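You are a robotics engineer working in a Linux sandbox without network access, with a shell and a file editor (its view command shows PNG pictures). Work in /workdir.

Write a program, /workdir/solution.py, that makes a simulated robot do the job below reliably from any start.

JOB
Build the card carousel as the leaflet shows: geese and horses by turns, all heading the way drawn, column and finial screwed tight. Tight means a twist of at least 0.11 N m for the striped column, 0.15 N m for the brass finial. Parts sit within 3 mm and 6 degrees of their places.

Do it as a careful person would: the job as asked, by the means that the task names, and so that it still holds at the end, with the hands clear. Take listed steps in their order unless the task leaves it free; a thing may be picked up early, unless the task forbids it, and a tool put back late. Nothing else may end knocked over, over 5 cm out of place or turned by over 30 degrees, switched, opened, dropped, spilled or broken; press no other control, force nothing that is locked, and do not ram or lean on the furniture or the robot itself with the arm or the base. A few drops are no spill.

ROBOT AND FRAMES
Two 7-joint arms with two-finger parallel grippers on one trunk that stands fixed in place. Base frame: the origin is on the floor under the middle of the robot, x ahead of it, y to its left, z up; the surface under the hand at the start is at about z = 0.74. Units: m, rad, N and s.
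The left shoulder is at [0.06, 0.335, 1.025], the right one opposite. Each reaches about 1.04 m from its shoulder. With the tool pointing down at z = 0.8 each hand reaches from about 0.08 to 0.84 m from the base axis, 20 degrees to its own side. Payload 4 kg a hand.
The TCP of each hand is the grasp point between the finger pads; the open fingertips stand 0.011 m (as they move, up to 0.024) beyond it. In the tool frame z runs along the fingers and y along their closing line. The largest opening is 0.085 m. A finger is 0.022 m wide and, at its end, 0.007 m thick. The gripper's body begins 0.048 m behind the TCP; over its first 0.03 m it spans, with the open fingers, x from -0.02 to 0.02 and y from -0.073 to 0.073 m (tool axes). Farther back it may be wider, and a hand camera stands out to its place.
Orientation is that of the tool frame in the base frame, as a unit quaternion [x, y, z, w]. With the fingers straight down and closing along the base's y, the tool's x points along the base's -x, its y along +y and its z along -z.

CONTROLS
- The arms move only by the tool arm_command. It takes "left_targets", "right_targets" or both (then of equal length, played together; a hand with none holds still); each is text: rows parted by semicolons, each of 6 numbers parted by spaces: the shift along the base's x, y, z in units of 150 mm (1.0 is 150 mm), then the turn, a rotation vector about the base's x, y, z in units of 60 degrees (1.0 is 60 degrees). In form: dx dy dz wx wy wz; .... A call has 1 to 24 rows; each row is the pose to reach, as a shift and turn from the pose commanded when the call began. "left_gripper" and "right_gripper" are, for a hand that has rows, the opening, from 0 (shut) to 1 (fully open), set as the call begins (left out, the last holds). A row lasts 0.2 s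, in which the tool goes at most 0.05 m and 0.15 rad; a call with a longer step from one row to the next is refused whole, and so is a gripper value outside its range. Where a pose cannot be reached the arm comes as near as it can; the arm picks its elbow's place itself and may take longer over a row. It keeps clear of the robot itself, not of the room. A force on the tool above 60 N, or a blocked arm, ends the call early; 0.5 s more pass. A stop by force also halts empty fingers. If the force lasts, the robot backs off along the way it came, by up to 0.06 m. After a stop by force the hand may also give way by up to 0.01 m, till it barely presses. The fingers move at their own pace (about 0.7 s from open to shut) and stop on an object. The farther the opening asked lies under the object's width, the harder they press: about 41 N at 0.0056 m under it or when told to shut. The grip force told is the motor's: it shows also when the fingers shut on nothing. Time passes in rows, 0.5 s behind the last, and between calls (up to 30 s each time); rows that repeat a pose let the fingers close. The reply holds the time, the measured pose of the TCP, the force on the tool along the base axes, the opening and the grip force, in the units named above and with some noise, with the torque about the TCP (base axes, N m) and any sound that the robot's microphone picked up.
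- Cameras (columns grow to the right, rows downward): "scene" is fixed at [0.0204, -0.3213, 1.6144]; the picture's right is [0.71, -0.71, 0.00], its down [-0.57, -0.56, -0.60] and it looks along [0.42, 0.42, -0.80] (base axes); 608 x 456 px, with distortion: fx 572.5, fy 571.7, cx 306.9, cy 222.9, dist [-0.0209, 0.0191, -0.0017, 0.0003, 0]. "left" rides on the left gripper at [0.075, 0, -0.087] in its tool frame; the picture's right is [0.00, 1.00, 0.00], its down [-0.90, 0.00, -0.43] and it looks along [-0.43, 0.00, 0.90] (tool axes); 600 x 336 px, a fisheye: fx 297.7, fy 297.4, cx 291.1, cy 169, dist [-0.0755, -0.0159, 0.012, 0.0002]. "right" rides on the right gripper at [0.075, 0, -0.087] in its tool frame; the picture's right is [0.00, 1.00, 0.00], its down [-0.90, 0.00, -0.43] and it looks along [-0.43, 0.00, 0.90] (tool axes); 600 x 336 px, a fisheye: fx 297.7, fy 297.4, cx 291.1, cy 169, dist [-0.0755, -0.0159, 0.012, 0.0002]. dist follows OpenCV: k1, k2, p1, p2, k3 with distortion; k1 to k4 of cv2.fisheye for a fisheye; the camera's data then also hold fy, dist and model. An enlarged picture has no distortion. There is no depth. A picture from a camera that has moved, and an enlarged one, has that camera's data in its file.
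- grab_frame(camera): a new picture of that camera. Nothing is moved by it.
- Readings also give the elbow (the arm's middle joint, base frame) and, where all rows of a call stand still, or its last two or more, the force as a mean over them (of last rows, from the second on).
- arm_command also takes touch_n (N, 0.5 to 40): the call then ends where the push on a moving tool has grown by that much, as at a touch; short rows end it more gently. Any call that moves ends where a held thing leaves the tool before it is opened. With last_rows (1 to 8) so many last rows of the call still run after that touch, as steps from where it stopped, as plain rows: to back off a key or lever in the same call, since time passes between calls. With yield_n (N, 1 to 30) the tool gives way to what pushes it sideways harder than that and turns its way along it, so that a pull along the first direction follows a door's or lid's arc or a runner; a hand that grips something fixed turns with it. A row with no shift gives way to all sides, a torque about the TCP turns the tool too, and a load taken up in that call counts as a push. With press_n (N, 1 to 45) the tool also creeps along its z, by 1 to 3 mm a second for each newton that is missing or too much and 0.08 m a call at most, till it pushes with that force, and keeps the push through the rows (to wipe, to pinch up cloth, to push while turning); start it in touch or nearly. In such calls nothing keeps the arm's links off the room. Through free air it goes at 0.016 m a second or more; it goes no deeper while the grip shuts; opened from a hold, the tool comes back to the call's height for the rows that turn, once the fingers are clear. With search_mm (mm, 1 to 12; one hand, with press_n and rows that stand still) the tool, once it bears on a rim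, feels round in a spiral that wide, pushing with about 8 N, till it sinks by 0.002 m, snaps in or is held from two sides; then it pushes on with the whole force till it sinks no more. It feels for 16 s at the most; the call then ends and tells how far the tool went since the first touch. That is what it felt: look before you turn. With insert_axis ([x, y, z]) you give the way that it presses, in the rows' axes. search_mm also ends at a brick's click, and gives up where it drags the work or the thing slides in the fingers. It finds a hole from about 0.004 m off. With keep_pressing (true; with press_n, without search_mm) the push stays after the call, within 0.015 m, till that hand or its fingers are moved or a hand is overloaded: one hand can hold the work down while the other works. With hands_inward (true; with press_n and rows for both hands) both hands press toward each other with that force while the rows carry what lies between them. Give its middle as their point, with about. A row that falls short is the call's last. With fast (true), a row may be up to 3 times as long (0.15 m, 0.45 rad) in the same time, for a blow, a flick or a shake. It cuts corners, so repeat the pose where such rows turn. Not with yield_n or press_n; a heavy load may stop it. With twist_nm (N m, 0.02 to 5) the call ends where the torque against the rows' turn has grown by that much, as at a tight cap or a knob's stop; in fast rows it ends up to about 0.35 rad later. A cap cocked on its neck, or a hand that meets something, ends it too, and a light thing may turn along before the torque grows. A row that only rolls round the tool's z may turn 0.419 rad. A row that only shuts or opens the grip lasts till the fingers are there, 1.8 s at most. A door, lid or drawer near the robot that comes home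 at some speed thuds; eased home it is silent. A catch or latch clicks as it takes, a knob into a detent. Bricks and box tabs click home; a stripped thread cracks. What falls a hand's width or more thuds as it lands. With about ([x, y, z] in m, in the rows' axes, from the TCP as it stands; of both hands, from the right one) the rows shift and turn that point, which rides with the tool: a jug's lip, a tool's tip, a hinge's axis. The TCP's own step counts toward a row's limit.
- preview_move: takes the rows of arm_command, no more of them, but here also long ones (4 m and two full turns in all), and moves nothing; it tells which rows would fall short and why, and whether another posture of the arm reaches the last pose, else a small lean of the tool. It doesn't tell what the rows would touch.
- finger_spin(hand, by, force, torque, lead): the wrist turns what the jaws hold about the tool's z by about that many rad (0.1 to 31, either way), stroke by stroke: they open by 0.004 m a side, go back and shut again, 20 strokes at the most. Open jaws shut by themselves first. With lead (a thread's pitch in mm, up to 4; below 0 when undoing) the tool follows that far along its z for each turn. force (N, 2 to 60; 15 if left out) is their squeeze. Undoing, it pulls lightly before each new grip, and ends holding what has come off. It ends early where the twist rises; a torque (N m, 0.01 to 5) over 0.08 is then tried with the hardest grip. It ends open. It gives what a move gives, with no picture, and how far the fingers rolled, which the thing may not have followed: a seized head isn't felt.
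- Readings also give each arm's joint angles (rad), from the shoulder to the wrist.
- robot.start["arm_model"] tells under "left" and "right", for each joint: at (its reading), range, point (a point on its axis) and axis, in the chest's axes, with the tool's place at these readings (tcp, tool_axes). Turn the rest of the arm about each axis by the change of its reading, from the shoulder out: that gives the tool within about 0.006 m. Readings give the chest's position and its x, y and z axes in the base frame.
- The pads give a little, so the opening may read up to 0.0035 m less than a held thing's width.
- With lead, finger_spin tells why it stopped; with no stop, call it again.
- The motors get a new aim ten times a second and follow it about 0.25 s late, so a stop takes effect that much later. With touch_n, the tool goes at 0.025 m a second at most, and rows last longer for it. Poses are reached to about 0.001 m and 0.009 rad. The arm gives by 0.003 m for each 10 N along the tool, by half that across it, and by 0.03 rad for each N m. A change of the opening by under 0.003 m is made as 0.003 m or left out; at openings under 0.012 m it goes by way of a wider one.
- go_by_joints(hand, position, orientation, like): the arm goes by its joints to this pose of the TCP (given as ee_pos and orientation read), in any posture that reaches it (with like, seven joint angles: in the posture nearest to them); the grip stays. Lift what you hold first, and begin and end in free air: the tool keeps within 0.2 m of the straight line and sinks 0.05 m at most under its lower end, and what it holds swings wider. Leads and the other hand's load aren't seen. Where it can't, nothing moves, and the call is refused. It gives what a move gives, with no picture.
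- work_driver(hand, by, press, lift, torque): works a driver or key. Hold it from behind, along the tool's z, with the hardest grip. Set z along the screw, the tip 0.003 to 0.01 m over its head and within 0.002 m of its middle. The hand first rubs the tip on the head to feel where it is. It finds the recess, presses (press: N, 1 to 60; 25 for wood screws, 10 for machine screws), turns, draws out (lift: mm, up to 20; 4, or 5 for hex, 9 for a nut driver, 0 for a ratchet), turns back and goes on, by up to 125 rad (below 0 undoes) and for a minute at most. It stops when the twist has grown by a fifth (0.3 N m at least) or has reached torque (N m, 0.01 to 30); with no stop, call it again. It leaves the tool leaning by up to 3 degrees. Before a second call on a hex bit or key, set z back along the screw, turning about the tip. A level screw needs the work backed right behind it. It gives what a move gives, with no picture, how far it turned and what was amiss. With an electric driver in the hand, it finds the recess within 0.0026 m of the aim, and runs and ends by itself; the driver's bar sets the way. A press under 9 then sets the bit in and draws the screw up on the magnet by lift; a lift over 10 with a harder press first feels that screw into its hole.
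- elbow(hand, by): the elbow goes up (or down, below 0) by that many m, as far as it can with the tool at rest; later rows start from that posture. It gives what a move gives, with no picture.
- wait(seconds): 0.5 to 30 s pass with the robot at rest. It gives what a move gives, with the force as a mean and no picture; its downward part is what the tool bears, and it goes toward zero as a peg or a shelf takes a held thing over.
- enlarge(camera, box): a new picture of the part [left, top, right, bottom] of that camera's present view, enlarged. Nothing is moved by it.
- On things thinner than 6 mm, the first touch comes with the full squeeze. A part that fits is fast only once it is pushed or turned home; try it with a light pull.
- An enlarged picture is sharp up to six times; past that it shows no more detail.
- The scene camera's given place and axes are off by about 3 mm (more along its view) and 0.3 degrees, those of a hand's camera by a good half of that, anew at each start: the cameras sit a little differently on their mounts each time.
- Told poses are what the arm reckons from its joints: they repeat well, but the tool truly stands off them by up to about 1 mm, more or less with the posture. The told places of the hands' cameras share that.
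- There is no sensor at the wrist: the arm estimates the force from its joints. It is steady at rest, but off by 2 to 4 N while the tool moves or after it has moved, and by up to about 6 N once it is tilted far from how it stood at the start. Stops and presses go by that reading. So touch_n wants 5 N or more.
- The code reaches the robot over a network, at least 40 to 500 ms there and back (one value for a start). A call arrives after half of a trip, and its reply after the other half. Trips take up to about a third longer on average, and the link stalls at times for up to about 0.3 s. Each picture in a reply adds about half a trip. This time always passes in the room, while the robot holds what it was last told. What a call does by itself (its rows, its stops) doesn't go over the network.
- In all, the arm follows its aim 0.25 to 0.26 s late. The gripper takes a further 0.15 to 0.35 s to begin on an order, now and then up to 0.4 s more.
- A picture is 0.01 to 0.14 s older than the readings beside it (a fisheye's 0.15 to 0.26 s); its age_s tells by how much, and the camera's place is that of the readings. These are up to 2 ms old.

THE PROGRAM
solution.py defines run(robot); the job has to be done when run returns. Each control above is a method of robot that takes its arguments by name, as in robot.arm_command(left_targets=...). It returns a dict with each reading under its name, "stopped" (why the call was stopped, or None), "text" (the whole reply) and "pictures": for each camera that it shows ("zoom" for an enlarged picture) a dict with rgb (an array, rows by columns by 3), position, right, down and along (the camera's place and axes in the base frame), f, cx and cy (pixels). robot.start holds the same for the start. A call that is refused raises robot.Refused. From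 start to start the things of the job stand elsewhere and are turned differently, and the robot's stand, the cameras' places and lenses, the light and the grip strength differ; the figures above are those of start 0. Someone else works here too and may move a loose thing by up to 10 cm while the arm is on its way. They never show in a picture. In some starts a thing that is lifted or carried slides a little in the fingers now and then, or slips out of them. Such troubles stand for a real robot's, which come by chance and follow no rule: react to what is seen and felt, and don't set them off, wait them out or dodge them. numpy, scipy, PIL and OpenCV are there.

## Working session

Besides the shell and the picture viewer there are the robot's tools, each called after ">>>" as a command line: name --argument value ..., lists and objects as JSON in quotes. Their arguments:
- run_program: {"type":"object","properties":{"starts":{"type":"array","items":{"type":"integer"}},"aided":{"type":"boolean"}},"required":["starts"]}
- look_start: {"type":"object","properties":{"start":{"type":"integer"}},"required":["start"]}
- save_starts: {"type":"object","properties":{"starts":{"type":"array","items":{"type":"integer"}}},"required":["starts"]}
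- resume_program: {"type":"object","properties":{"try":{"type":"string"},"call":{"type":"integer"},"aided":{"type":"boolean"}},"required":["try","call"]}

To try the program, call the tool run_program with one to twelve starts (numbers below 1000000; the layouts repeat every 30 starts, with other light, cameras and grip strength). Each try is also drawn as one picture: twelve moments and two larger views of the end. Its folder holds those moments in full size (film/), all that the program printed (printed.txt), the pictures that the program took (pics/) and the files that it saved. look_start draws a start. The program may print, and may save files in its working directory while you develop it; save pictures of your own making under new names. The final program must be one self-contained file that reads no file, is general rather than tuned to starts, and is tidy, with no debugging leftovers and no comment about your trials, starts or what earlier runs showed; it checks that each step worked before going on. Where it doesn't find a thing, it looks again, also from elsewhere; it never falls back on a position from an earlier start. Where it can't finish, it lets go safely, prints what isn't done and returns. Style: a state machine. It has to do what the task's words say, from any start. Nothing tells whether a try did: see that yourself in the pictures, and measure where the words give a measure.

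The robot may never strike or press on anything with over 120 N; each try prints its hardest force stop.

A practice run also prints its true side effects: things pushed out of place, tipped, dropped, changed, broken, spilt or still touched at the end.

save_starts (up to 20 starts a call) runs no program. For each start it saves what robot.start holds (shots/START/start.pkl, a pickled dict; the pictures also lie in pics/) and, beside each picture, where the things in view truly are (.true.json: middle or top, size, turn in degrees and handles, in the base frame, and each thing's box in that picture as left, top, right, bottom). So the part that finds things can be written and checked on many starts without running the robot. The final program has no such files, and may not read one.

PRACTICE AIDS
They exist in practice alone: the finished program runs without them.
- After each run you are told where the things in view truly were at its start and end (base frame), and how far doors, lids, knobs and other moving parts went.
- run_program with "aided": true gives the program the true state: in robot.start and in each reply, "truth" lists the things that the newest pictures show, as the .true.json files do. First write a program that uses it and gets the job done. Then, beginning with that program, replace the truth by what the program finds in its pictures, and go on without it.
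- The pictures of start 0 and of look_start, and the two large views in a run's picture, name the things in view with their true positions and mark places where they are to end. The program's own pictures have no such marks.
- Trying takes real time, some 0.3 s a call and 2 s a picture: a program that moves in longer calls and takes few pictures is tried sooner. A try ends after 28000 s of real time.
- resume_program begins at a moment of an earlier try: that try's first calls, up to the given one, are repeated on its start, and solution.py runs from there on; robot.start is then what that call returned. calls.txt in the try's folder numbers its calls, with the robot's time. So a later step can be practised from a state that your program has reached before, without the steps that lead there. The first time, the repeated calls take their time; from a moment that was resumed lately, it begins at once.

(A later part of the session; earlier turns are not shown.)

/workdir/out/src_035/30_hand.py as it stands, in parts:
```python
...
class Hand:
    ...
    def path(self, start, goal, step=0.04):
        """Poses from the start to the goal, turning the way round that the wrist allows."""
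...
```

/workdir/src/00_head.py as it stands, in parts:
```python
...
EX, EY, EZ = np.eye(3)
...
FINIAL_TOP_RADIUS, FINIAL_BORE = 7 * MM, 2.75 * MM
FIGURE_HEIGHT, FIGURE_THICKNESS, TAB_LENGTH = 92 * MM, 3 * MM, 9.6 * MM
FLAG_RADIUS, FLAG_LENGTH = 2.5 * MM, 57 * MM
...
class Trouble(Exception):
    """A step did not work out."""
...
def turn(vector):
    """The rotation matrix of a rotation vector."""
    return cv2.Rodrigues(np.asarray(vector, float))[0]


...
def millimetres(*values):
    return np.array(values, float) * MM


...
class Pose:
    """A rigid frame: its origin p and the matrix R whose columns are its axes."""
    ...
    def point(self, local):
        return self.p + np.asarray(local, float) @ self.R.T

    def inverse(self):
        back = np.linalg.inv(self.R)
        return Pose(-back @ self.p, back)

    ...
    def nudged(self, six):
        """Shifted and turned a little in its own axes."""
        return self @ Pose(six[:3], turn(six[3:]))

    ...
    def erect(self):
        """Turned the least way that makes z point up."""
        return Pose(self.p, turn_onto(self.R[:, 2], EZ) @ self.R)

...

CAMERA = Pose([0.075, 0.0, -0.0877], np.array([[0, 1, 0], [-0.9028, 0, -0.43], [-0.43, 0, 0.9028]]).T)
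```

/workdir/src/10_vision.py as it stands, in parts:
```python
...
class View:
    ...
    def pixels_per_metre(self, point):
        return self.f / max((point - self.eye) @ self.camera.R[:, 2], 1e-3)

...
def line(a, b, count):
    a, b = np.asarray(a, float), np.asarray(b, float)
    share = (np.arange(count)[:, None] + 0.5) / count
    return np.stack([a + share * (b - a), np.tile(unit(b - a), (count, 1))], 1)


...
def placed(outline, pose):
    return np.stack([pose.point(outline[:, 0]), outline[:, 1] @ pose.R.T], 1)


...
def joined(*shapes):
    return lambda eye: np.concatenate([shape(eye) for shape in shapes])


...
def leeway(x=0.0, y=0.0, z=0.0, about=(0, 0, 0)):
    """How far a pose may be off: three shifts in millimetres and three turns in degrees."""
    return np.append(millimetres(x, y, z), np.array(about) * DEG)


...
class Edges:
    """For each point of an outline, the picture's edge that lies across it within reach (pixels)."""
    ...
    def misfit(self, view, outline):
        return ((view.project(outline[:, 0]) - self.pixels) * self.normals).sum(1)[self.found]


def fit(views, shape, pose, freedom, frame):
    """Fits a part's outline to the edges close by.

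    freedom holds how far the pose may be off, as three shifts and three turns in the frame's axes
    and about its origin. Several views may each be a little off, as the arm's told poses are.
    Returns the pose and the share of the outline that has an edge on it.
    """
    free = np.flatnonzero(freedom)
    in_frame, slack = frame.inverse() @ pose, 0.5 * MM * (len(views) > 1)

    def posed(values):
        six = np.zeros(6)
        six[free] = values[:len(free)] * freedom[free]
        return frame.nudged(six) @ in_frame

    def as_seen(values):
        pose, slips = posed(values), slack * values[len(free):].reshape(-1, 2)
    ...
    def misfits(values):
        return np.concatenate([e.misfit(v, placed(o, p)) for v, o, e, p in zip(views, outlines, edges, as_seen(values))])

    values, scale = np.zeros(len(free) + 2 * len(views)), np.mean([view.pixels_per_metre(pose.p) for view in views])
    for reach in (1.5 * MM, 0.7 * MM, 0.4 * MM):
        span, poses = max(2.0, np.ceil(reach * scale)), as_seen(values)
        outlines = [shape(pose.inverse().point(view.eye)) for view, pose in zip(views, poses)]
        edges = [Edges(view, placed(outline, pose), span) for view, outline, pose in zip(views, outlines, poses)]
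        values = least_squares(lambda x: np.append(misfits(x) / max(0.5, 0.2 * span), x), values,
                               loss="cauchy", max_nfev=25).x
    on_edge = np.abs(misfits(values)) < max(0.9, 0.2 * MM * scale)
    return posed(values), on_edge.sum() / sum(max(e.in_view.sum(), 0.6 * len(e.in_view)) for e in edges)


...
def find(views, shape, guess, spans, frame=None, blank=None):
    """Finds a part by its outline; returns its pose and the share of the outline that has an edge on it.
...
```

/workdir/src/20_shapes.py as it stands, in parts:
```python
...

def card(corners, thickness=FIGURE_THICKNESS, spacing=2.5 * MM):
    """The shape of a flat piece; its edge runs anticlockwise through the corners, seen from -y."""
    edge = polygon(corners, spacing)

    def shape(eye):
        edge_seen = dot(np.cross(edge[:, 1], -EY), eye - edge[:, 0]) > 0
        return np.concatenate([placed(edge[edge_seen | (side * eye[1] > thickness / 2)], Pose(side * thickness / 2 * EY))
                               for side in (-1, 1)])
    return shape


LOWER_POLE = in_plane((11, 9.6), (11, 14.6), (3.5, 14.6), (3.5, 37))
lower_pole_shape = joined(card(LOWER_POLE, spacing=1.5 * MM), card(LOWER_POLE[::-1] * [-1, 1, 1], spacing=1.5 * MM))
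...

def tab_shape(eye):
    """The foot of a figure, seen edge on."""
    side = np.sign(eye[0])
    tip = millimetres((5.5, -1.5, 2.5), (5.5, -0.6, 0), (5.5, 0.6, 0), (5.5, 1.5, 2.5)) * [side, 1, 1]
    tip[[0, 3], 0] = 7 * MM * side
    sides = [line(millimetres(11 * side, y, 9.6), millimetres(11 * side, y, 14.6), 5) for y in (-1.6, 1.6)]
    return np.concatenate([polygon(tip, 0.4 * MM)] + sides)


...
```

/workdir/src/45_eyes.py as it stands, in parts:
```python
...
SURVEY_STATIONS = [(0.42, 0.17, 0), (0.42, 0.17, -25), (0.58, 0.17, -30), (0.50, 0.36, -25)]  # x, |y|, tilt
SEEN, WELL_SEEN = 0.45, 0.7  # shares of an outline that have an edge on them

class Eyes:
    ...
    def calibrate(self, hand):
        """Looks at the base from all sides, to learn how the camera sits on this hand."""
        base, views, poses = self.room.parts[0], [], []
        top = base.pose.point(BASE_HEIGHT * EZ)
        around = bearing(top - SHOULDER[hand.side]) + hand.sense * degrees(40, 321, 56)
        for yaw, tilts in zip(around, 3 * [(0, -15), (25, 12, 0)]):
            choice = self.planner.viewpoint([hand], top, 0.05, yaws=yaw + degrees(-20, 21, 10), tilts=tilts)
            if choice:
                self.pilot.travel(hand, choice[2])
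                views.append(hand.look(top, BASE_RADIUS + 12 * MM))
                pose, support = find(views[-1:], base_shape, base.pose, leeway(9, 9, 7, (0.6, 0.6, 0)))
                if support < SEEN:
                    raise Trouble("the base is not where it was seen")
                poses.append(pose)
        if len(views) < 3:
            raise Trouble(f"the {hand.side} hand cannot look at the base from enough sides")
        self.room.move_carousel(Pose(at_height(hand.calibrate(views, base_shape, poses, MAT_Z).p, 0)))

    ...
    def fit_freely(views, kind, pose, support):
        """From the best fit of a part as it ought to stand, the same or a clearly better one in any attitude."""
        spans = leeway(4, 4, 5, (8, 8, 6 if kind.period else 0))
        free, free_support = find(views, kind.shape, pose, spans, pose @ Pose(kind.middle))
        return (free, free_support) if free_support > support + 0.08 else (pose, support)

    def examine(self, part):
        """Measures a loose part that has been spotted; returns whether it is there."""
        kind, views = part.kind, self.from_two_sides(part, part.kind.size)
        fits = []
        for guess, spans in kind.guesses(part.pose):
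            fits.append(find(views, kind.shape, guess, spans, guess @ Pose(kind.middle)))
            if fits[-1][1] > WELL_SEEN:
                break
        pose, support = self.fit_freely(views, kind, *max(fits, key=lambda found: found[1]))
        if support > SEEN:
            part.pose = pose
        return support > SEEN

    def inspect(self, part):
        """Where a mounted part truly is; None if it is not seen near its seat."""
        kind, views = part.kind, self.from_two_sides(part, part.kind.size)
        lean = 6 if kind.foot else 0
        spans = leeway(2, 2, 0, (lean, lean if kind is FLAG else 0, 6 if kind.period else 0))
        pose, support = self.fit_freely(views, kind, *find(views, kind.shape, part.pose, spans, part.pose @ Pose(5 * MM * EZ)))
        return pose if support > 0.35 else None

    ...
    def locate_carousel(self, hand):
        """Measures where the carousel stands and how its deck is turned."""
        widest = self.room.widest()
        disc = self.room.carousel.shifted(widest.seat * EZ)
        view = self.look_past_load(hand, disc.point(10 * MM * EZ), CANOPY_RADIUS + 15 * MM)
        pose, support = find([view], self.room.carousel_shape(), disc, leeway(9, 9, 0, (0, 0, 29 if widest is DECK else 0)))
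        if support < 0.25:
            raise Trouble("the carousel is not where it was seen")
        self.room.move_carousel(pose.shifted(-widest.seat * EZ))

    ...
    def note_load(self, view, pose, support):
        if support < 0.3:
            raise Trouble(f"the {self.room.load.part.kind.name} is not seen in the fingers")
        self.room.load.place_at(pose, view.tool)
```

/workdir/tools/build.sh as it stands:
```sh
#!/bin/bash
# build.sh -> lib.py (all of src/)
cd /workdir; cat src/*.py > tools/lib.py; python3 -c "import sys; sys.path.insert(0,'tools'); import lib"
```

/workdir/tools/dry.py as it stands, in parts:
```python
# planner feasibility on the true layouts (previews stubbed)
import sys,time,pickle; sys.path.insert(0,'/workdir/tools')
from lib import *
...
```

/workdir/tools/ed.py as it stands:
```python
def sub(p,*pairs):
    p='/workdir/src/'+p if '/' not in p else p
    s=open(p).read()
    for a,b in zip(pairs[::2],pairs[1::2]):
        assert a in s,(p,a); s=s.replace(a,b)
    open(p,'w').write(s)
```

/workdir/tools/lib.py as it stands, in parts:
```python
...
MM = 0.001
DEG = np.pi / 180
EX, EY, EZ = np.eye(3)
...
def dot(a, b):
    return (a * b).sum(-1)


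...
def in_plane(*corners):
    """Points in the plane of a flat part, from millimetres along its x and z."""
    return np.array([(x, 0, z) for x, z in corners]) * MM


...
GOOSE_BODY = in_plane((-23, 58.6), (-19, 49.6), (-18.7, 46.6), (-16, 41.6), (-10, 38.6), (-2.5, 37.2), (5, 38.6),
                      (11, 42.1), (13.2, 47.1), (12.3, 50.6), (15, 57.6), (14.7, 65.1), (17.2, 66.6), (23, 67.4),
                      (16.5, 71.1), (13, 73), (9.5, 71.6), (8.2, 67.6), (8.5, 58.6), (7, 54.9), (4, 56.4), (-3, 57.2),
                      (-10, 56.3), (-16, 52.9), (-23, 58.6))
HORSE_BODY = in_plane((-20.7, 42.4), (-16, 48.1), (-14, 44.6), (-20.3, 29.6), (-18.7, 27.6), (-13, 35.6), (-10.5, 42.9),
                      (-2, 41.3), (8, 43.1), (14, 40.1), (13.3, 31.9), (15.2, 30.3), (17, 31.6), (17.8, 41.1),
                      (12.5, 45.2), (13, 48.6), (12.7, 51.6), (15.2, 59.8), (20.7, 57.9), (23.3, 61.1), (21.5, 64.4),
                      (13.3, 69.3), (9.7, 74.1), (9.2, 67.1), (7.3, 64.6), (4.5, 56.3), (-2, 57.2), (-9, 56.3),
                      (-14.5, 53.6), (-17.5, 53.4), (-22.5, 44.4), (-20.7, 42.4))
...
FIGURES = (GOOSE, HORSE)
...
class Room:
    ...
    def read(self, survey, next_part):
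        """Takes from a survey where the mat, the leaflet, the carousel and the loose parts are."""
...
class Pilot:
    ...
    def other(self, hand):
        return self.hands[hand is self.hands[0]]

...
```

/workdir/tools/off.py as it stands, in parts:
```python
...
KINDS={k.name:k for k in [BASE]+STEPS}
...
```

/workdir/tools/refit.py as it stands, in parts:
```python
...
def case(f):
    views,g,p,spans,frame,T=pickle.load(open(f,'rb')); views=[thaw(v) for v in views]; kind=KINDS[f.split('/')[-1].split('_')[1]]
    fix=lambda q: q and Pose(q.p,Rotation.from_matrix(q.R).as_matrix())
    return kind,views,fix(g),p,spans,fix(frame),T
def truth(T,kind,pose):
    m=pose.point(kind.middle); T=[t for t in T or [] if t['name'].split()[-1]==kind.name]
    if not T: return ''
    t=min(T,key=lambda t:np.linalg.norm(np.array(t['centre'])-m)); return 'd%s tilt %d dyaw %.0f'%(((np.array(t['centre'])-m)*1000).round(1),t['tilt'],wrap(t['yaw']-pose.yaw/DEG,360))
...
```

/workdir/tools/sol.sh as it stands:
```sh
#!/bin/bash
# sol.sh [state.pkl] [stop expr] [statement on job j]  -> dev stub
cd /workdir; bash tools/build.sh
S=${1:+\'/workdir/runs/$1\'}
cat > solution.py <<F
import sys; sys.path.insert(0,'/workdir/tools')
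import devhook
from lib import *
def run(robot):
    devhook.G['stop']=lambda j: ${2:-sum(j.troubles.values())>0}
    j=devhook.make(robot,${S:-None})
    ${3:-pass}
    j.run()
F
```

View /workdir/out/a.png

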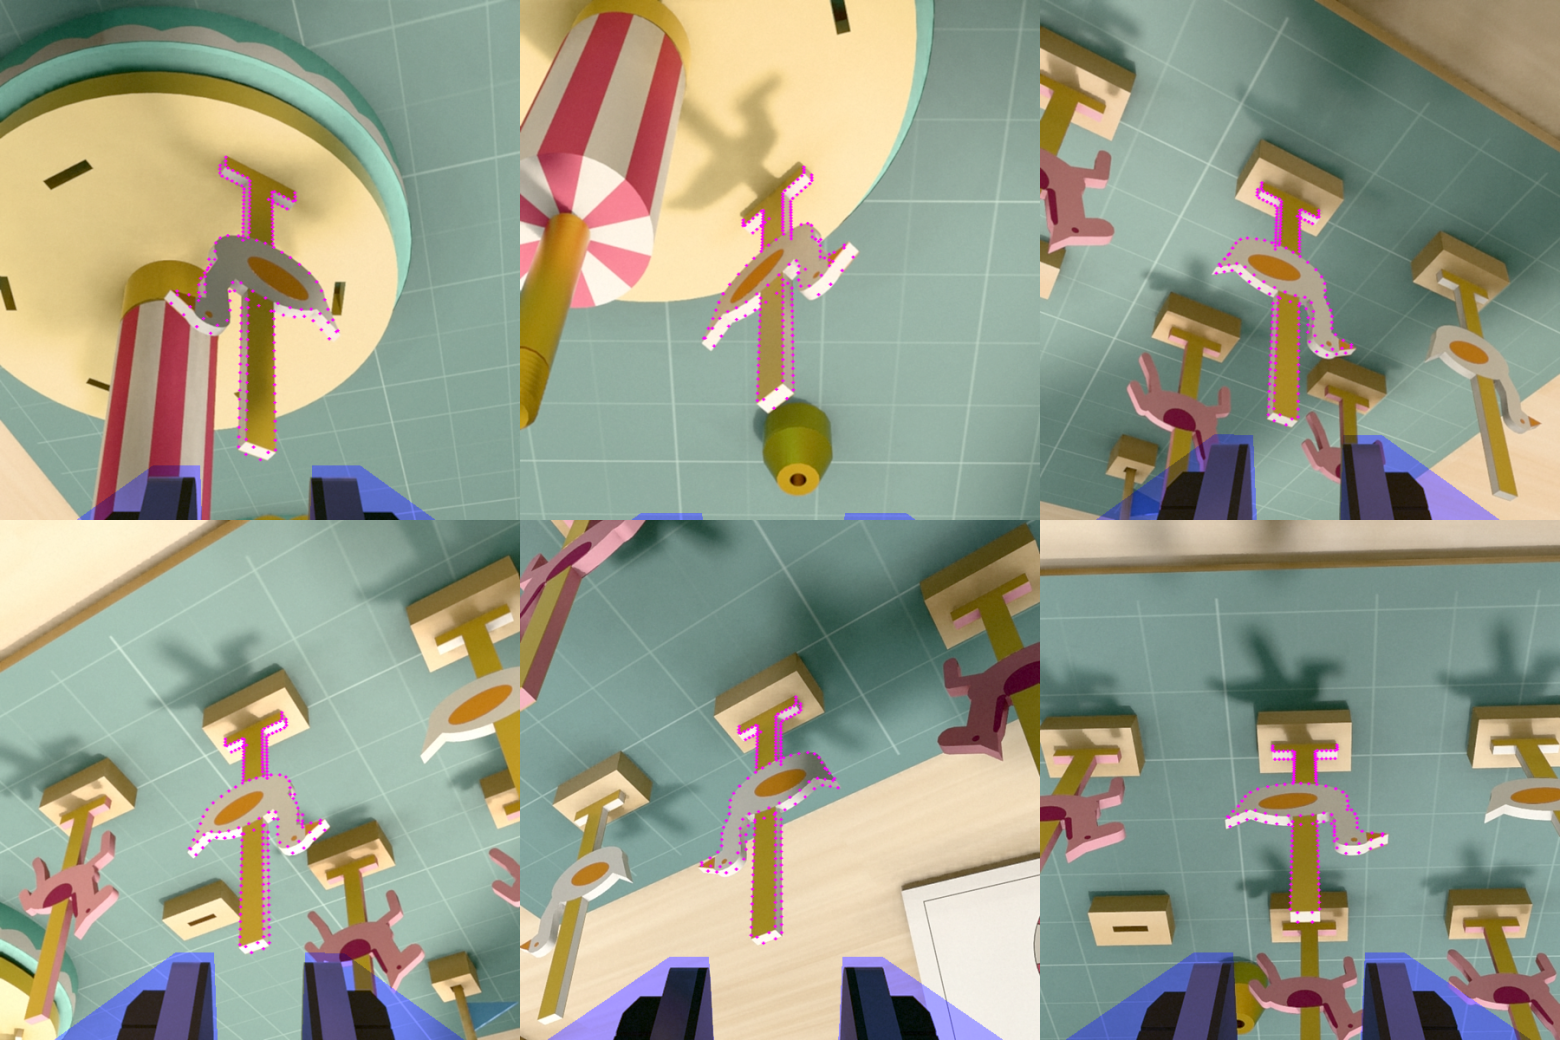

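```bash
cd /workdir && cat > /tmp/e.py <<'E'
import sys; sys.path.insert(0,'/workdir/tools')
from ed import sub
sub('10_vision.py','''        values = least_squares(lambda x: np.append(misfits(x) / max(0.5, 0.2 * span), x), values,
                               loss="cauchy", max_nfev=25).x
''','''        values = least_squares(lambda x: np.append(softened(misfits(x) / max(0.5, 0.2 * span)), x), values, max_nfev=25).x
''','''def fit(views''','''def softened(misfits):
    """Misfits for a sum of squares in which those far above 1 count for little."""
    return np.sign(misfits) * np.sqrt(np.log1p(misfits ** 2))


def fit(views''')
E
python3 /tmp/e.py && bash tools/build.sh && cd tools && time python3 refit.py 'runs/037_start4*/f*_inspect.pkl' 'runs/037_start4[35]/f*_examine.pkl' 'runs/037_start48/f0*_examine.pkl' | sed 's/  */ /g; s/\[ /[/g; s/_examine//; s/_inspect/ i/' | cut -c1-110
```

```text
43 f021_washer i 0.87 lean 0.0 d[0.2 0.2 0. ] tilt 0 dyaw -90 | free 0.89 lean 0.1 [0. -0.2 -0.3] 
43 f030_deck i 0.97 lean 0.0 d[-0.3 -0.3 0. ] tilt 0 dyaw 150 | free 0.98 lean 0.2 [-0.1 -0.5 -0.6] 
43 f041_column i 0.71 lean 0.0 d[0.6 0.9 0. ] tilt 0 dyaw -91 | free 0.68 lean 0.2 [-0.4 0.5 -1.1] 
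43 f050_goose i 0.74 lean 0.3 d[0. 1.6 -0.2] tilt 0 dyaw 0 | free 0.78 lean 0.3 [0.3 0.3 1.6] other 0.56
43 f078_goose i 0.10 lean 2.6 d[-25.2 69.4 -5.2] tilt 45 dyaw -47 | free 0.15 lean 10.2 [5.6 2.5 -5.1] other 0
45 f026_washer i 0.88 lean 0.0 d[-0. -0.1 0. ] tilt 0 dyaw -88 | free 0.88 lean 0.0 [-0. 0. -0.6] 
45 f035_deck i 0.98 lean 0.0 d[-0.9 -1.2 0. ] tilt 0 dyaw -90 | free 0.98 lean 0.1 [-0.1 -1. -0.9] 
45 f053_column i 0.81 lean 0.0 d[-0.3 -0.4 0. ] tilt 0 dyaw 106 | free 0.82 lean 0.1 [0.1 0.1 -0.4] 
45 f062_goose i 0.71 lean 3.7 d[-0.1 -0.7 -0.1] tilt 4 dyaw 0 | free 0.74 lean 3.6 [-0.2 -0.2 1.9] other 0.53
45 f066_goose i 0.69 lean 4.0 d[0.4 0. -0.1] tilt 4 dyaw 0 | free 0.71 lean 4.0 [-0.3 -0.1 1.8] other 0.53
45 f070_goose i 0.74 lean 0.0 d[1.1 -0.1 -0.2] tilt 0 dyaw 0 | free 0.75 lean 0.1 [0.3 0.2 1.4] other 0.54
45 f097_goose i 0.80 lean 0.1 d[0.1 -1.5 -0. ] tilt 0 dyaw 0 | free 0.84 lean 0.1 [-0.4 0.2 2.5] other 0.55
48 f020_washer i 0.90 lean 0.0 d[0.1 0.4 0. ] tilt 0 dyaw -90 | free 0.88 lean 0.2 [0.1 -0.1 -0.6] 
48 f029_deck i 0.80 lean 0.0 d[0. 0.1 0. ] tilt 0 dyaw -31 | free 0.98 lean 0.1 [0.5 -0.4 -1.3] 
48 f046_column i 0.69 lean 0.0 d[-0. 0.3 -0. ] tilt 0 dyaw 172 | free 0.77 lean 0.1 [-0.4 0.4 -1.5] 
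48 f055_goose i 0.74 lean 4.2 d[-0.1 -0.6 -0. ] tilt 4 dyaw -0 | free 0.80 lean 4.2 [-0.2 -0.2 1.4] other 0.55
48 f059_goose i 0.73 lean 0.1 d[0.1 -0.7 -0.2] tilt 0 dyaw -0 | free 0.79 lean 0.2 [-0.1 -0.2 1.2] other 0.57
48 f068_goose i 0.80 lean 0.0 d[0.8 -1.7 -0.2] tilt 0 dyaw -0 | free 0.82 lean 0.1 [0. 0.1 1.1] other 0.59
48 f092_goose i 0.77 lean 0.1 d[-1.6 1.8 -0.2] tilt 0 dyaw -0 | free 0.78 lean 0.1 [0.3 -0.1 1.7] other 0.58
48 f101_horse i 0.79 lean 0.2 d[-0.1 -0.5 -0.3] tilt 0 dyaw -0 | free 0.79 lean 0.2 [0.1 -0.1 -0.3] other 0.69
43 f013_washer 1.00 lean 0.0 d[-0.3 0.1 0. ] tilt 0 dyaw -90 | free 1.00 lean 0.3 [-0.1 -0.1 -0.2] 
43 f014_washer 0.29 lean 0.0 d[2.9 0.5 8. ] tilt 0 dyaw -90 | free 0.51 lean 7.0 [4.1 -0.7 8.4] 
43 f023_deck 0.99 lean 0.0 d[0.9 0.1 0. ] tilt 0 dyaw 150 | free 0.99 lean 0.2 [0.5 -0.1 -0.5] 
43 f032_column 0.69 lean 0.0 d[0.3 -0.4 -0.5] tilt 0 dyaw -90 | free 0.73 lean 0.1 [0.1 0.2 -2.3] 
43 f033_column 0.24 lean 90.0 d[3.5 -0.2 60.9] tilt 0 dyaw -162 | free 0.26 lean 90.9 [-0.1 -0.3 -4. ] 
43 f043_goose 0.72 lean 0.0 d[-0.9 0.7 -0.2] tilt 0 dyaw 0 | free 0.79 lean 0.3 [0.2 -0.3 1.4] other 0.57
43 f052_goose 0.74 lean 0.0 d[-0.6 0. -0.2] tilt 0 dyaw 0 | free 0.82 lean 0.3 [0.7 0.1 2.2] other 0.61
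43 f055_goose 0.79 lean 0.0 d[-0.6 0.6 -0.2] tilt 0 dyaw 0 | free 0.84 lean 0.2 [0.4 -0.1 1.9] other 0.61
43 f058_goose 0.80 lean 0.0 d[-0.6 0.2 -0.2] tilt 0 dyaw 0 | free 0.83 lean 0.2 [0.2 -0.2 1.6] other 0.56
43 f061_goose 0.80 lean 0.0 d[-1.2 0.3 -0.2] tilt 0 dyaw 1 | free 0.84 lean 0.2 [0.2 -0.3 2.1] other 0.57
43 f064_goose 0.77 lean 0.0 d[-0.3 0.5 -0.2] tilt 0 dyaw 0 | free 0.82 lean 0.3 [0.6 -0.1 1.9] other 0.60
43 f067_goose 0.80 lean 0.0 d[-0.8 0.4 -0.2] tilt 0 dyaw -0 | free 0.84 lean 0.2 [0.3 -0.1 2. ] other 0.63
43 f080_goose 0.64 lean 0.0 d[80.2 -0.4 -0.2] tilt 0 dyaw -0 | free 0.67 lean 0.2 [0.1 0.1 0.4] other 0.75
45 f019_washer 1.00 lean 0.0 d[0.2 0. 0. ] tilt 0 dyaw -88 | free 1.00 lean 0.1 [0.5 -0. -0.6] 
45 f028_deck 0.99 lean 0.0 d[0. -0.9 0. ] tilt 0 dyaw -90 | free 0.99 lean 0.1 [0.7 0. -0.5] 
45 f037_column 0.77 lean 90.1 d[-0.7 -1.2 1.5] tilt 90 dyaw 90 | free 0.77 lean 90.1 [-0. -0. 0.] 
45 f038_column 0.78 lean 90.0 d[-0.7 -1.3 1.4] tilt 90 dyaw 90 | free 0.77 lean 90.1 [-0. -0.1 -0.1] 
45 f039_column 0.23 lean 0.0 d[-6.2 2.7 -59.5] tilt 90 dyaw 92 | free 0.26 lean 3.7 [-3.6 -1.9 4.6] 
45 f044_column 0.81 lean 0.0 d[0.2 0.2 -0.5] tilt 0 dyaw 106 | free 0.83 lean 0.1 [-0.2 -0.3 -0.8] 
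45 f055_goose 0.67 lean 0.0 d[-1.3 -0.5 -0.2] tilt 0 dyaw 0 | free 0.77 lean 0.4 [-0. 0.1 2.2] other 0.57
45 f072_goose 0.79 lean 0.0 d[-1.1 0.7 -0.2] tilt 0 dyaw 1 | free 0.86 lean 0.1 [-0.4 0.5 2.4] other 0.59
45 f075_goose 0.79 lean 0.0 d[-0.1 -0.2 -0.2] tilt 0 dyaw 0 | free 0.83 lean 0.2 [-0.3 0.3 1.7] other 0.60
45 f078_goose 0.79 lean 0.0 d[-0.2 0. -0.2] tilt 0 dyaw 0 | free 0.84 lean 0.1 [-0.4 0.4 2.4] other 0.60
45 f081_goose 0.78 lean 0.0 d[-0.3 -0.3 -0.2] tilt 0 dyaw 1 | free 0.81 lean 0.3 [-0.3 0.3 1.9] other 0.62
45 f084_goose 0.49 lean 0.0 d[-1.4 0.6 -0.2] tilt 2 dyaw -0 | free 0.88 lean 1.8 [-0.9 1.1 2.9] other 0.61
45 f087_goose 0.42 lean 0.0 d[-0.4 -0.5 -0.2] tilt 2 dyaw 1 | free 0.80 lean 2.3 [-0. -0.8 1.3] other 0.59
45 f090_goose 0.39 lean 0.0 d[1.1 1. 3.8] tilt 6 dyaw 4 | free 0.84 lean 5.8 [0.4 -0.5 5.6] other 0.38
48 f013_washer 1.00 lean 0.0 d[-0.5 0.4 0. ] tilt 0 dyaw -90 | free 1.00 lean 0.1 [0.4 0. -0.5] 
48 f022_deck 1.00 lean 0.0 d[0.6 0.2 0. ] tilt 0 dyaw -30 | free 1.00 lean 0.0 [0.5 0.4 -0.8] 
48 f031_column 0.78 lean 95.5 d[0. 0.7 0.7] tilt 95 dyaw 54 | free 0.78 lean 95.5 [-0. 0. 0.] 
48 f032_column 0.46 lean 90.0 d[-0.3 0.5 -2.9] tilt 95 dyaw 55 | free 0.78 lean 95.5 [-0.3 -0.2 -3.6] 
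48 f033_column 0.21 lean 0.0 d[-0.8 -9.5 -52.5] tilt 95 dyaw 54 | free 0.20 lean 9.5 [-4.4 -1. -1.4] 
48 f037_column 0.75 lean 0.0 d[-0.4 -1.1 -0.5] tilt 0 dyaw 172 | free 0.76 lean 0.2 [-0.2 -0.2 -0.4] 
48 f038_column 0.24 lean 90.0 d[2.2 -2.8 47.3] tilt 0 dyaw -110 | free 0.31 lean 93.9 [3.4 0.3 6.2] 
48 f048_goose 0.80 lean 0.0 d[-0.6 0.8 -0.2] tilt 0 dyaw 1 | free 0.85 lean 0.2 [0.3 0. 1.6] other 0.63
48 f061_goose 0.57 lean 0.0 d[0.9 -0.4 -0.2] tilt 0 dyaw -0 | free 0.82 lean 0.3 [0.7 -0.4 1.9] other 0.48
48 f070_goose 0.77 lean 0.0 d[0.3 1.6 -0.2] tilt 0 dyaw 0 | free 0.81 lean 0.1 [-0.1 0.1 2.4] other 0.61
48 f073_goose 0.73 lean 0.0 d[-1.1 0.8 -0.2] tilt 1 dyaw -0 | free 0.80 lean 0.4 [-0.5 0.3 2.2] other 0.63
48 f076_goose 0.79 lean 0.0 d[-0.9 0.6 -0.2] tilt 0 dyaw 1 | free 0.84 lean 0.2 [-0.1 -0.2 1.7] other 0.64
48 f079_goose 0.37 lean 0.0 d[-0.1 1.3 -0.2] tilt 2 dyaw 1 | free 0.84 lean 1.6 [1.4 -0.2 1.6] other 0.63
48 f082_goose 0.63 lean 0.0 d[0.5 0.7 -0.2] tilt 0 dyaw -0 | free 0.67 lean 0.5 [-0. 0.2 1.4] other 0.55
48 f085_goose 0.77 lean 0.0 d[0.1 1. -0.2] tilt 0 dyaw 0 | free 0.77 lean 0.2 [0.1 -0. 0.8] other 0.62
48 f094_horse 0.80 lean 0.0 d[-0.1 0.1 -0.2] tilt 0 dyaw 0 | free 0.80 lean 0.1 [-0.1 0.1 0.5] other 0.72
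real	1m47.679s
user	1m41.372s
sys	0m11.160s
```

```bash
cd /workdir && sed -i 's/pose, 0.5 \* MM \* (len(views) > 1)/pose, 0.15 * MM * (len(views) > 1)/' src/10_vision.py && bash tools/build.sh && cat > tools/tune.py <<'E'
# tune.py kind : refine a figure's outline from saved close views
from refit import *
name=sys.argv[1]; kind=KINDS[name]; body={'goose':GOOSE_BODY,'horse':HORSE_BODY}[name]
V=[]
for f in sorted(glob.glob('runs/03[7-9]_start*/f*_%s_examine.pkl'%name)+glob.glob('runs/03[7-9]_start*/f*_%s_inspect.pkl'%name)+glob.glob('runs/04*_start*/f*_%s_examine.pkl'%name))[:40]:
    k,views,g,p,spans,frame,T=case(f); p=Pose(p.p,Rotation.from_matrix(p.R).as_matrix()); s=truth(T,kind,p)
    if 'tilt 0' not in s or np.abs(np.array(s[2:s.index(']')].split(),float)).max()>2.5: continue
    for v in views:
        q,s=find([v],kind.shape,p.erect(),leeway(3,3,0,(0,0,15)))
        if s>.65: V.append([v,q])
print(len(V),'views')
n=len(body)-1
def chains(x):
    b=body[:-1]+np.c_[x[:n],np.zeros(n),x[n:2*n]]*MM; b=np.r_[b,b[:1]]; w,top,t0,t1,tw,th=x[2*n:]
    low=in_plane((11+tw,9.6+t0),(11+tw,14.6+t1),(3.5+w,14.6+t1),(3.5+w,37)); up=in_plane((3.5+w,59),(3.5+w,101.6+top),(-3.5-w,101.6+top),(-3.5-w,59))
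    return [b,low,low[::-1]*[-1,1,1],up],(3+th)*MM
x=np.zeros(2*n+6); C0,_=chains(x); counts=[[max(1,int(np.linalg.norm(b-a)/(1.2*MM))) for a,b in zip(c[:-1],c[1:])] for c in C0]
def pts(x):
    C,th=chains(x); e=np.concatenate([line(a,b,m) for c,ms in zip(C,counts) for a,b,m in zip(c[:-1],c[1:],ms)])
    return np.concatenate([placed(e,Pose(s*th/2*EY)) for s in(-1,1)])
for reach in(1.0,.6,.4):
    P=pts(x); h=len(P)//2; E=[]
    for v,q in V:
        eye=q.inverse().point(v.eye); seen=np.tile(dot(np.cross(P[:h,1],-EY),eye-P[:h,0])>0,2)|np.repeat([eye[1]<0,eye[1]>0],h)
        E.append((seen,Edges(v,placed(P[seen],q),max(2,np.ceil(reach*MM*v.pixels_per_metre(q.p))))))
    def res(y):
        P=pts(y[:len(x)]); d=y[len(x):].reshape(-1,3)
        return np.r_[np.concatenate([softened(e.misfit(v,placed(P[s],q.nudged([a*MM,b*MM,0,0,0,c*DEG])))/.7) for (v,q),(s,e),(a,b,c) in zip(V,E,d)]),y[:len(x)]*4]
    y=least_squares(res,np.r_[x,np.zeros(3*len(V))],max_nfev=8).x; x=y[:len(x)]
    for o,(a,b,c) in zip(V,y[len(x):].reshape(-1,3)): o[1]=o[1].nudged([a*MM,b*MM,0,0,0,c*DEG])
    print('w,top,t0,t1,tw,th',x[2*n:].round(2).tolist(),np.mean(np.abs(res(np.r_[x,np.zeros(3*len(V))]))<.9))
b=chains(x)[0][0]*1000; print(', '.join('(%g, %g)'%(round(p[0],1),round(p[2],1)) for p in b)); print(x[:n],x[n:2*n])
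E
cd tools && time python3 tune.py goose; python3 tune.py horse
```

```text
44 views
w,top,t0,t1,tw,th [-0.01, -0.5, -0.0, -0.49, 0.0, 0.22] 0.8765195137555982
w,top,t0,t1,tw,th [-0.01, -0.52, 0.0, -0.53, 0.02, 0.22] 0.910614882590057
w,top,t0,t1,tw,th [-0.0, -0.53, 0.0, -0.55, 0.04, 0.23] 0.9211271230056614
(-22.9, 58.1), (-19.6, 49.1), (-18.7, 45.1), (-16.3, 41.4), (-10.4, 38.2), (-2.2, 36.9), (5, 38.3), (10.9, 42), (13.3, 46.5), (12.1, 51.2), (15, 58.5), (14.5, 65.2), (17.1, 66.7), (22.9, 67.5), (16, 72.2), (13.4, 73.4), (9, 72), (7.9, 68.8), (8.9, 59.5), (7, 55), (3.6, 56.4), (-3.1, 57.3), (-10.4, 56.2), (-16.3, 53), (-22.9, 58.1)
[ 0.1 -0.6  0.  -0.3 -0.4  0.3 -0.  -0.1  0.1 -0.2  0.  -0.2 -0.1 -0.1 -0.5  0.4 -0.5 -0.3  0.4  0.  -0.4 -0.1 -0.4 -0.3] [-0.5 -0.5 -1.5 -0.2 -0.4 -0.3 -0.3 -0.1 -0.6  0.6  0.9  0.1  0.1  0.1  1.1  0.4  0.4  1.2  0.9  0.1 -0.   0.1 -0.1  0.1]
6 views
w,top,t0,t1,tw,th [-0.02, -0.47, -0.0, -0.24, -0.02, 0.15] 0.8652809853733642
w,top,t0,t1,tw,th [-0.02, -0.48, 0.0, -0.27, -0.02, 0.15] 0.8833718244803695
w,top,t0,t1,tw,th [-0.02, -0.49, -0.0, -0.28, -0.02, 0.15] 0.8906913866357667
(-20.6, 42.1), (-16.5, 47.6), (-13.8, 44.1), (-20.7, 29.3), (-18.4, 27.3), (-13.3, 35.6), (-10.9, 42.9), (-1.9, 41), (8.1, 43.2), (13.9, 40.2), (13.1, 31.8), (15.2, 30.4), (16.7, 31.7), (17.9, 42.2), (12.1, 45.5), (12.9, 48.7), (12.4, 51.8), (15.3, 60.1), (20.7, 57.9), (23.5, 61.2), (21.6, 64), (13.4, 69), (10, 74.2), (9, 67.4), (7.5, 64.7), (4.7, 56.4), (-2.1, 57.1), (-9, 56.5), (-14.4, 54), (-17.3, 54), (-23.2, 44.3), (-20.6, 42.1)
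[ 0.1 -0.5  0.2 -0.4  0.3 -0.3 -0.4  0.1  0.1 -0.1 -0.2  0.  -0.3  0.1 -0.4 -0.1 -0.3  0.1 -0.   0.2  0.1  0.1  0.3 -0.2  0.2  0.2 -0.1  0.   0.1  0.2 -0.7] [-0.3 -0.5 -0.5 -0.3 -0.3  0.  -0.  -0.3  0.1  0.1 -0.1  0.1  0.1  1.1  0.3  0.1  0.2  0.3 -0.   0.1 -0.4 -0.3  0.1  0.3  0.1  0.1 -0.1  0.2  0.4  0.6 -0.1]
real	0m26.135s
user	0m31.035s
sys	0m1.380s
```

```bash
cd /workdir && cat > /tmp/e.py <<'E'
import sys,re; sys.path.insert(0,'/workdir/tools')
from ed import sub
s=open('/workdir/src/20_shapes.py').read()
a=s.index('LOWER_POLE = '); b=s.index('def tab_shape')
s=s[:a]+'''LOWER_POLE = in_plane((11, 9.6), (11, 14.1), (3.5, 14.1), (3.5, 37))
lower_pole_shape = joined(card(LOWER_POLE, spacing=1.5 * MM), card(LOWER_POLE[::-1] * [-1, 1, 1], spacing=1.5 * MM))
upper_pole_shape = card(in_plane((3.5, 59), (3.5, 101.1), (-3.5, 101.1), (-3.5, 59)))
GOOSE_BODY = in_plane((-22.9, 58.1), (-19.6, 49.1), (-18.7, 45.1), (-16.3, 41.4), (-10.4, 38.2), (-2.2, 36.9), (5, 38.3),
                      (10.9, 42), (13.3, 46.5), (12.1, 51.2), (15, 58.5), (14.5, 65.2), (17.1, 66.7), (22.9, 67.5),
                      (16, 72.2), (13.4, 73.4), (9, 72), (7.9, 68.8), (8.9, 59.5), (7, 55), (3.6, 56.4), (-3.1, 57.3),
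                      (-10.4, 56.2), (-16.3, 53), (-22.9, 58.1))
HORSE_BODY = in_plane((-20.6, 42.1), (-16.5, 47.6), (-13.8, 44.1), (-20.7, 29.3), (-18.4, 27.3), (-13.3, 35.6),
                      (-10.9, 42.9), (-1.9, 41), (8.1, 43.2), (13.9, 40.2), (13.1, 31.8), (15.2, 30.4), (16.7, 31.7),
                      (17.9, 42.2), (12.1, 45.5), (12.9, 48.7), (12.4, 51.8), (15.3, 60.1), (20.7, 57.9), (23.5, 61.2),
                      (21.6, 64), (13.4, 69), (10, 74.2), (9, 67.4), (7.5, 64.7), (4.7, 56.4), (-2.1, 57.1), (-9, 56.5),
                      (-14.4, 54), (-17.3, 54), (-23.2, 44.3), (-20.6, 42.1))


'''+s[b:]
s=s.replace('def card(corners, thickness=FIGURE_THICKNESS,','def card(corners, thickness=3.2 * MM,').replace('millimetres(11 * side, y, 14.6)','millimetres(11 * side, y, 14.1)')
open('/workdir/src/20_shapes.py','w').write(s)
sub('00_head.py','FIGURE_HEIGHT, FIGURE_THICKNESS, TAB_LENGTH = 92 * MM','FIGURE_HEIGHT, FIGURE_THICKNESS, TAB_LENGTH = 91.5 * MM')
E
python3 /tmp/e.py && bash tools/build.sh && cd tools && python3 refit.py 'runs/037_start4*/f*_[gh]o*_inspect.pkl' 'runs/037_start4[35]/f0[58]*_goose_examine.pkl' 'runs/037_start48/f0[6-9]*_examine.pkl' | sed 's/  */ /g; s/\[ /[/g; s/_examine//; s/_inspect/ i/' | cut -c1-110
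```

```text
43 f050_goose i 0.92 lean 0.3 d[0.3 0.8 0.1] tilt 0 dyaw 0 | free 0.92 lean 0.3 [-0. 0. -0.1] other 0.59
43 f078_goose i 0.12 lean 2.8 d[-25.5 69.4 -4.9] tilt 45 dyaw -45 | free 0.15 lean 9.5 [5.3 2.2 -5.1] other 0.
45 f062_goose i 0.85 lean 3.7 d[-0.8 -0.5 0.1] tilt 4 dyaw 0 | free 0.84 lean 3.7 [-0.1 0. 0.4] other 0.55
45 f066_goose i 0.82 lean 4.1 d[-0.4 0.1 0.2] tilt 4 dyaw 0 | free 0.84 lean 4.1 [-0. 0. 0.4] other 0.52
45 f070_goose i 0.84 lean 0.1 d[-0.2 -0.3 0.1] tilt 0 dyaw 0 | free 0.84 lean 0.1 [-0. 0. 0.] other 0.57
45 f097_goose i 0.94 lean 0.0 d[-0.2 0.2 0.2] tilt 0 dyaw 0 | free 0.94 lean 0.1 [-0.1 0.2 0.6] other 0.62
48 f055_goose i 0.90 lean 4.3 d[-0.7 -1.1 0.2] tilt 4 dyaw 0 | free 0.92 lean 4.3 [0.1 0. -0.2] other 0.61
48 f059_goose i 0.90 lean 0.1 d[-0.5 -1.3 0.1] tilt 0 dyaw 0 | free 0.91 lean 0.2 [0.1 0. -0.3] other 0.62
48 f068_goose i 0.93 lean 0.1 d[0.8 -0.5 0.1] tilt 0 dyaw -0 | free 0.94 lean 0.1 [-0. -0.3 -0.6] other 0.63
48 f092_goose i 0.88 lean 0.1 d[-0.9 1.2 0. ] tilt 0 dyaw 0 | free 0.91 lean 0.1 [-0.1 0.1 -0.3] other 0.60
48 f101_horse i 0.91 lean 0.1 d[0.2 -0.6 -0. ] tilt 0 dyaw -0 | free 0.90 lean 0.1 [-0.1 -0.2 -1.1] other 0.72
43 f052_goose 0.90 lean 0.0 d[0.5 0.1 0.1] tilt 0 dyaw 0 | free 0.94 lean 0.2 [0.2 -0. 0.4] other 0.64
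43 f055_goose 0.93 lean 0.0 d[0.7 0.8 0.1] tilt 0 dyaw 0 | free 0.95 lean 0.2 [0.1 -0. 0.2] other 0.64
43 f058_goose 0.94 lean 0.0 d[0.8 0.3 0.1] tilt 0 dyaw -0 | free 0.96 lean 0.2 [0. -0. -0.1] other 0.65
43 f080_goose 0.66 lean 0.0 d[80.7 -0.2 0.1] tilt 0 dyaw 0 | free 0.69 lean 0.3 [0.3 0.1 0.4] other 0.87
45 f055_goose 0.87 lean 0.0 d[-1.3 -0.2 0.1] tilt 0 dyaw 0 | free 0.91 lean 0.2 [0.1 0. 0.9] other 0.62
45 f081_goose 0.94 lean 0.0 d[-0.3 -0.1 0.1] tilt 0 dyaw 0 | free 0.95 lean 0.1 [0.1 0. 0.3] other 0.63
45 f084_goose 0.48 lean 0.0 d[-0.6 0.2 0.1] tilt 2 dyaw -3 | free 0.95 lean 1.8 [0.1 0.2 0.8] other 0.65
45 f087_goose 0.41 lean 0.0 d[-0.1 -0.5 0.1] tilt 2 dyaw 1 | free 0.91 lean 2.2 [0.3 -0.4 0.4] other 0.62
48 f061_goose 0.62 lean 0.0 d[0.5 -0.5 0.1] tilt 0 dyaw 0 | free 0.89 lean 0.3 [1.1 -0.1 0.8] other 0.56
48 f070_goose 0.93 lean 0.0 d[0. 1.8 0.1] tilt 0 dyaw 0 | free 0.92 lean 0.1 [-0.1 0. 0.4] other 0.65
48 f073_goose 0.77 lean 0.0 d[-0.5 0.7 0.1] tilt 1 dyaw 0 | free 0.90 lean 0.5 [-0.2 0.1 0.5] other 0.63
48 f076_goose 0.92 lean 0.0 d[0.5 0.9 0.1] tilt 0 dyaw 0 | free 0.94 lean 0.2 [-0.1 0. 0.1] other 0.66
48 f079_goose 0.40 lean 0.0 d[-0.3 1.4 0.1] tilt 2 dyaw -0 | free 0.92 lean 1.6 [-0.1 -0. 0.3] other 0.65
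48 f082_goose 0.76 lean 0.0 d[0.6 0.9 0.1] tilt 0 dyaw -0 | free 0.77 lean 0.5 [-0. -0.1 -0.1] other 0.51
48 f085_goose 0.92 lean 0.0 d[-0.1 1.2 0.1] tilt 0 dyaw 0 | free 0.92 lean 0.1 [0.1 -0. 0.1] other 0.65
48 f094_horse 0.93 lean 0.0 d[-0.1 0.2 0.1] tilt 0 dyaw -0 | free 0.93 lean 0.1 [-0. 0. 0.] other 0.77
```

```bash
cd /workdir; for w in locate_carousel measure_mouth measure_foot measure_load last_look; do echo "== $w"; for r in 43 45 48; do grep "_$w sup" runs/037_start$r/log.txt | awk '{split($3,a,"_"); printf "%s:%s ", substr(a[2],1,1), $5} END{print ""}'; done; done; grep -h "column_last_look\|column_measure_load" runs/037_start4*/log.txt | sed 's/  */ /g' | cut -c1-190
```

```text
== locate_carousel
w:0.70 w:0.67 d:0.86 d:0.97 c:0.85 c:0.67 g:0.53 g:0.58 g:0.19 g:0.26 g:0.48 g:0.47 g:0.57 g:0.52 g:0.56 
w:0.97 w:0.60 d:0.61 d:0.92 c:0.74 c:0.75 g:0.67 g:0.60 g:0.46 g:0.61 g:0.49 g:0.70 g:0.54 g:0.61 g:0.63 
w:0.97 w:0.77 d:0.86 d:0.97 c:0.83 c:0.82 g:0.61 g:0.60 g:0.60 g:0.76 g:0.67 g:0.70 g:0.56 g:0.69 h:0.57 h:0.50 h:0.28 
== measure_mouth
w:0.94 d:0.56 c:0.97 g:1.00 g:0.38 g:1.00 g:0.81 g:0.88 g:0.44 
w:0.89 d:0.92 c:0.83 g:1.00 g:1.00 
w:0.92 d:0.58 c:0.89 g:1.00 g:1.00 g:1.00 h:0.75 h:0.44 
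== measure_foot
g:1.00 g:0.62 g:0.62 g:1.00 g:1.00 g:1.00 
g:1.00 g:1.00 
g:1.00 g:1.00 g:1.00 h:1.00 h:0.77 
== measure_load
w:0.98 d:0.95 c:0.83 
w:1.00 d:1.00 c:0.67 c:0.67 c:0.69 c:0.66 
w:1.00 d:0.99 c:0.84 c:0.78 
== last_look
w:0.96 d:0.96 c:0.77 c:0.83 g:0.70 g:0.72 g:0.65 g:0.77 g:0.79 g:0.68 g:0.71 g:0.61 
w:0.98 d:0.75 c:0.82 c:0.72 c:0.81 g:0.60 g:0.44 g:0.58 g:0.70 g:0.73 g:0.44 g:0.51 g:0.50 
w:1.00 d:0.96 c:0.82 c:0.78 c:0.66 g:0.57 g:0.78 g:0.58 g:0.67 g:0.71 g:0.72 g:0.67 g:0.76 h:0.67 h:0.60 
[116 243s] f035_column_last_look sup 0.77 p [507.7 14.8 749. ] loc [0.3 0.2 0. ] rot [0. 0. 0.] TRUE d[-1. 0. -1.] tilt 0 yaw -90.0 (est lean 0.0 yaw 0)
[127 262s] f038_column_measure_load sup 0.83 p [ 466.1 -120.5 835.8] loc [-0.7 -0.2 -1.7] rot [-0.9 0. 0. ] TRUE d[1. 1. 2.] tilt 1 yaw -15.0 (est lean 1.7 yaw 75)
[138 279s] f039_column_last_look sup 0.83 p [ 466.6 -120.3 803. ] loc [-0.4 0.1 0. ] rot [ 0. 0. -0.] TRUE d[0. 1. 1.] tilt 0 yaw -15.0 (est lean 0.0 yaw 75)
[151 304s] f041_column_last_look sup 0.82 p [689.3 -81.5 755.1] loc [-0. 0.9 -2.2] rot [ 0.1 0. -0. ] TRUE d[ 1. 1. -0.] tilt 90 yaw 164.0 (est lean 90.0 yaw 74)
[159 316s] f042_column_measure_load sup 0.67 p [415.8 125.7 774.3] loc [0.3 0.1 0.4] rot [0.6 0.9 0.2] TRUE d[-1. -1. 0.] tilt 1 yaw -174.0 (est lean 2.1 yaw 80)
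[159 316s] f043_column_measure_load sup 0.67 p [415.6 125.4 774.2] loc [-0.1 0.2 0.2] rot [ 1. 2.9 -0. ] TRUE d[-1. -3. 0.] tilt 1 yaw -174.0 (est lean 3.8 yaw 80)
[174 335s] f046_column_last_look sup 0.72 p [416. 125. 749.] loc [-0.2 -0.1 0. ] rot [0. 0. 0.] TRUE d[-0. 1. -1.] tilt 0 yaw -174.0 (est lean 0.0 yaw 80)
[183 349s] f049_column_measure_load sup 0.69 p [510.7 49.5 835.8] loc [ 1. -0.6 -1.9] rot [-0.7 -0.4 -0. ] TRUE d[0. 0. 2.] tilt 0 yaw 153.0 (est lean 1.7 yaw 47)
[183 349s] f050_column_measure_load sup 0.66 p [510.3 50.5 831. ] loc [ 1.4 0.4 -6.6] rot [-3.6 2.9 -0. ] TRUE d[ 0. -6. 7.] tilt 0 yaw 153.0 (est lean 4.9 yaw 47)
[194 368s] f051_column_last_look sup 0.81 p [510.6 49.3 803. ] loc [ 0.4 -0.3 0. ] rot [ 0. 0. -0.] TRUE d[0. 1. 1.] tilt 0 yaw 153.0 (est lean 0.0 yaw 47)
[124 253s] f035_column_last_look sup 0.82 p [509. 179.3 766.9] loc [ 0. -0.2 -0.1] rot [ 0.2 -0. 0. ] TRUE d[-0. 1. 1.] tilt 95 yaw 94.0 (est lean 95.2 yaw 40)
[132 271s] f036_column_measure_load sup 0.84 p [316.2 134.9 774.4] loc [-0.1 -0.5 0.1] rot [ 0.2 -0.6 1.1] TRUE d[ 1. 1. -1.] tilt 0 yaw 73.0 (est lean 1.6 yaw -99)
[148 302s] f040_column_last_look sup 0.78 p [319.3 134.8 749. ] loc [0.9 0.4 0. ] rot [ 0. 0. -0.] TRUE d[-0. 0. -1.] tilt 0 yaw 72.0 (est lean 0.0 yaw -100)
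[157 317s] f043_column_measure_load sup 0.78 p [430.8 70.5 837. ] loc [ 0.4 -0. -0.3] rot [-0. -0.2 -0. ] TRUE d[0. 1. 1.] tilt 0 yaw 112.0 (est lean 1.6 yaw -60)
[172 339s] f044_column_last_look sup 0.66 p [431.6 71.1 803. ] loc [1. 0.2 0. ] rot [0. 0. 0.] TRUE d[-1. 1. 1.] tilt 0 yaw 112.0 (est lean 0.0 yaw -60)
```

```bash
cd /workdir && cat > /tmp/e.py <<'E'
import sys,re; sys.path.insert(0,'/workdir/tools')
from ed import sub
sub('00_head.py','''CAMERA = Pose([0.075, 0.0, -0.0877], np.array([[0, 1, 0], [-0.9028, 0, -0.43], [-0.43, 0, 0.9028]]).T)
''','''CAMERA = Pose([0.075, 0.0, -0.0877], turn(-25.47 * DEG * EY) @ turn(90 * DEG * EZ))  # in the tool's axes
''')
sub('45_eyes.py','''        pose, support = self.fit_freely(views, kind, *max(fits, key=lambda found: found[1]))
        if support > SEEN:
            part.pose = pose
        return support > SEEN
''','''        pose, support = self.fit_freely(views, kind, *max(fits, key=lambda found: found[1]))
        rivals = [other for other in FIGURES if kind in FIGURES and other is not kind]
        if support < SEEN or any(fit(views, other.shape, pose, leeway(1, 1, 1), pose)[1] > support for other in rivals):
            return False
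        part.pose = pose
        return True
''','''        if support < SEEN:
            raise Trouble(f"the {kind.name} is not where it was seen")''','''        if support < GLIMPSED:
            raise Trouble(f"the {kind.name} is not where it was seen")''',
'SEEN, WELL_SEEN = 0.45, 0.7','GLIMPSED, SEEN, WELL_SEEN = 0.33, 0.45, 0.7',
'''        if support < 0.25:
''','''        if support < GLIMPSED:
''','''        if support < 0.3:
''','''        if support < GLIMPSED:
''','return pose if support > 0.35 else None','return pose if support > GLIMPSED else None')
E
python3 /tmp/e.py && tools/sol.sh "" "sum(j.troubles.values())>1" && python3 -c "
import sys; sys.path.insert(0,'tools'); from lib import *; print(CAMERA.R.T.round(4))"; sed -n 1,200p runs/037_start45/calls.txt | head -3; cat runs/028_start13/printed.txt | tail -5 | cut -c1-300
```

```text
[[ 0.      1.      0.    ]
 [-0.9028  0.     -0.43  ]
 [-0.43    0.      0.9028]]
1 0.1 s preview_move
2 5.4 s arm_command
3 6.4 s arm_command
MOUNT, step 6: the right arm was stopped: stopped in row 11 (right hand): the held thing left the tool; the commanded pose is now the measured one
```

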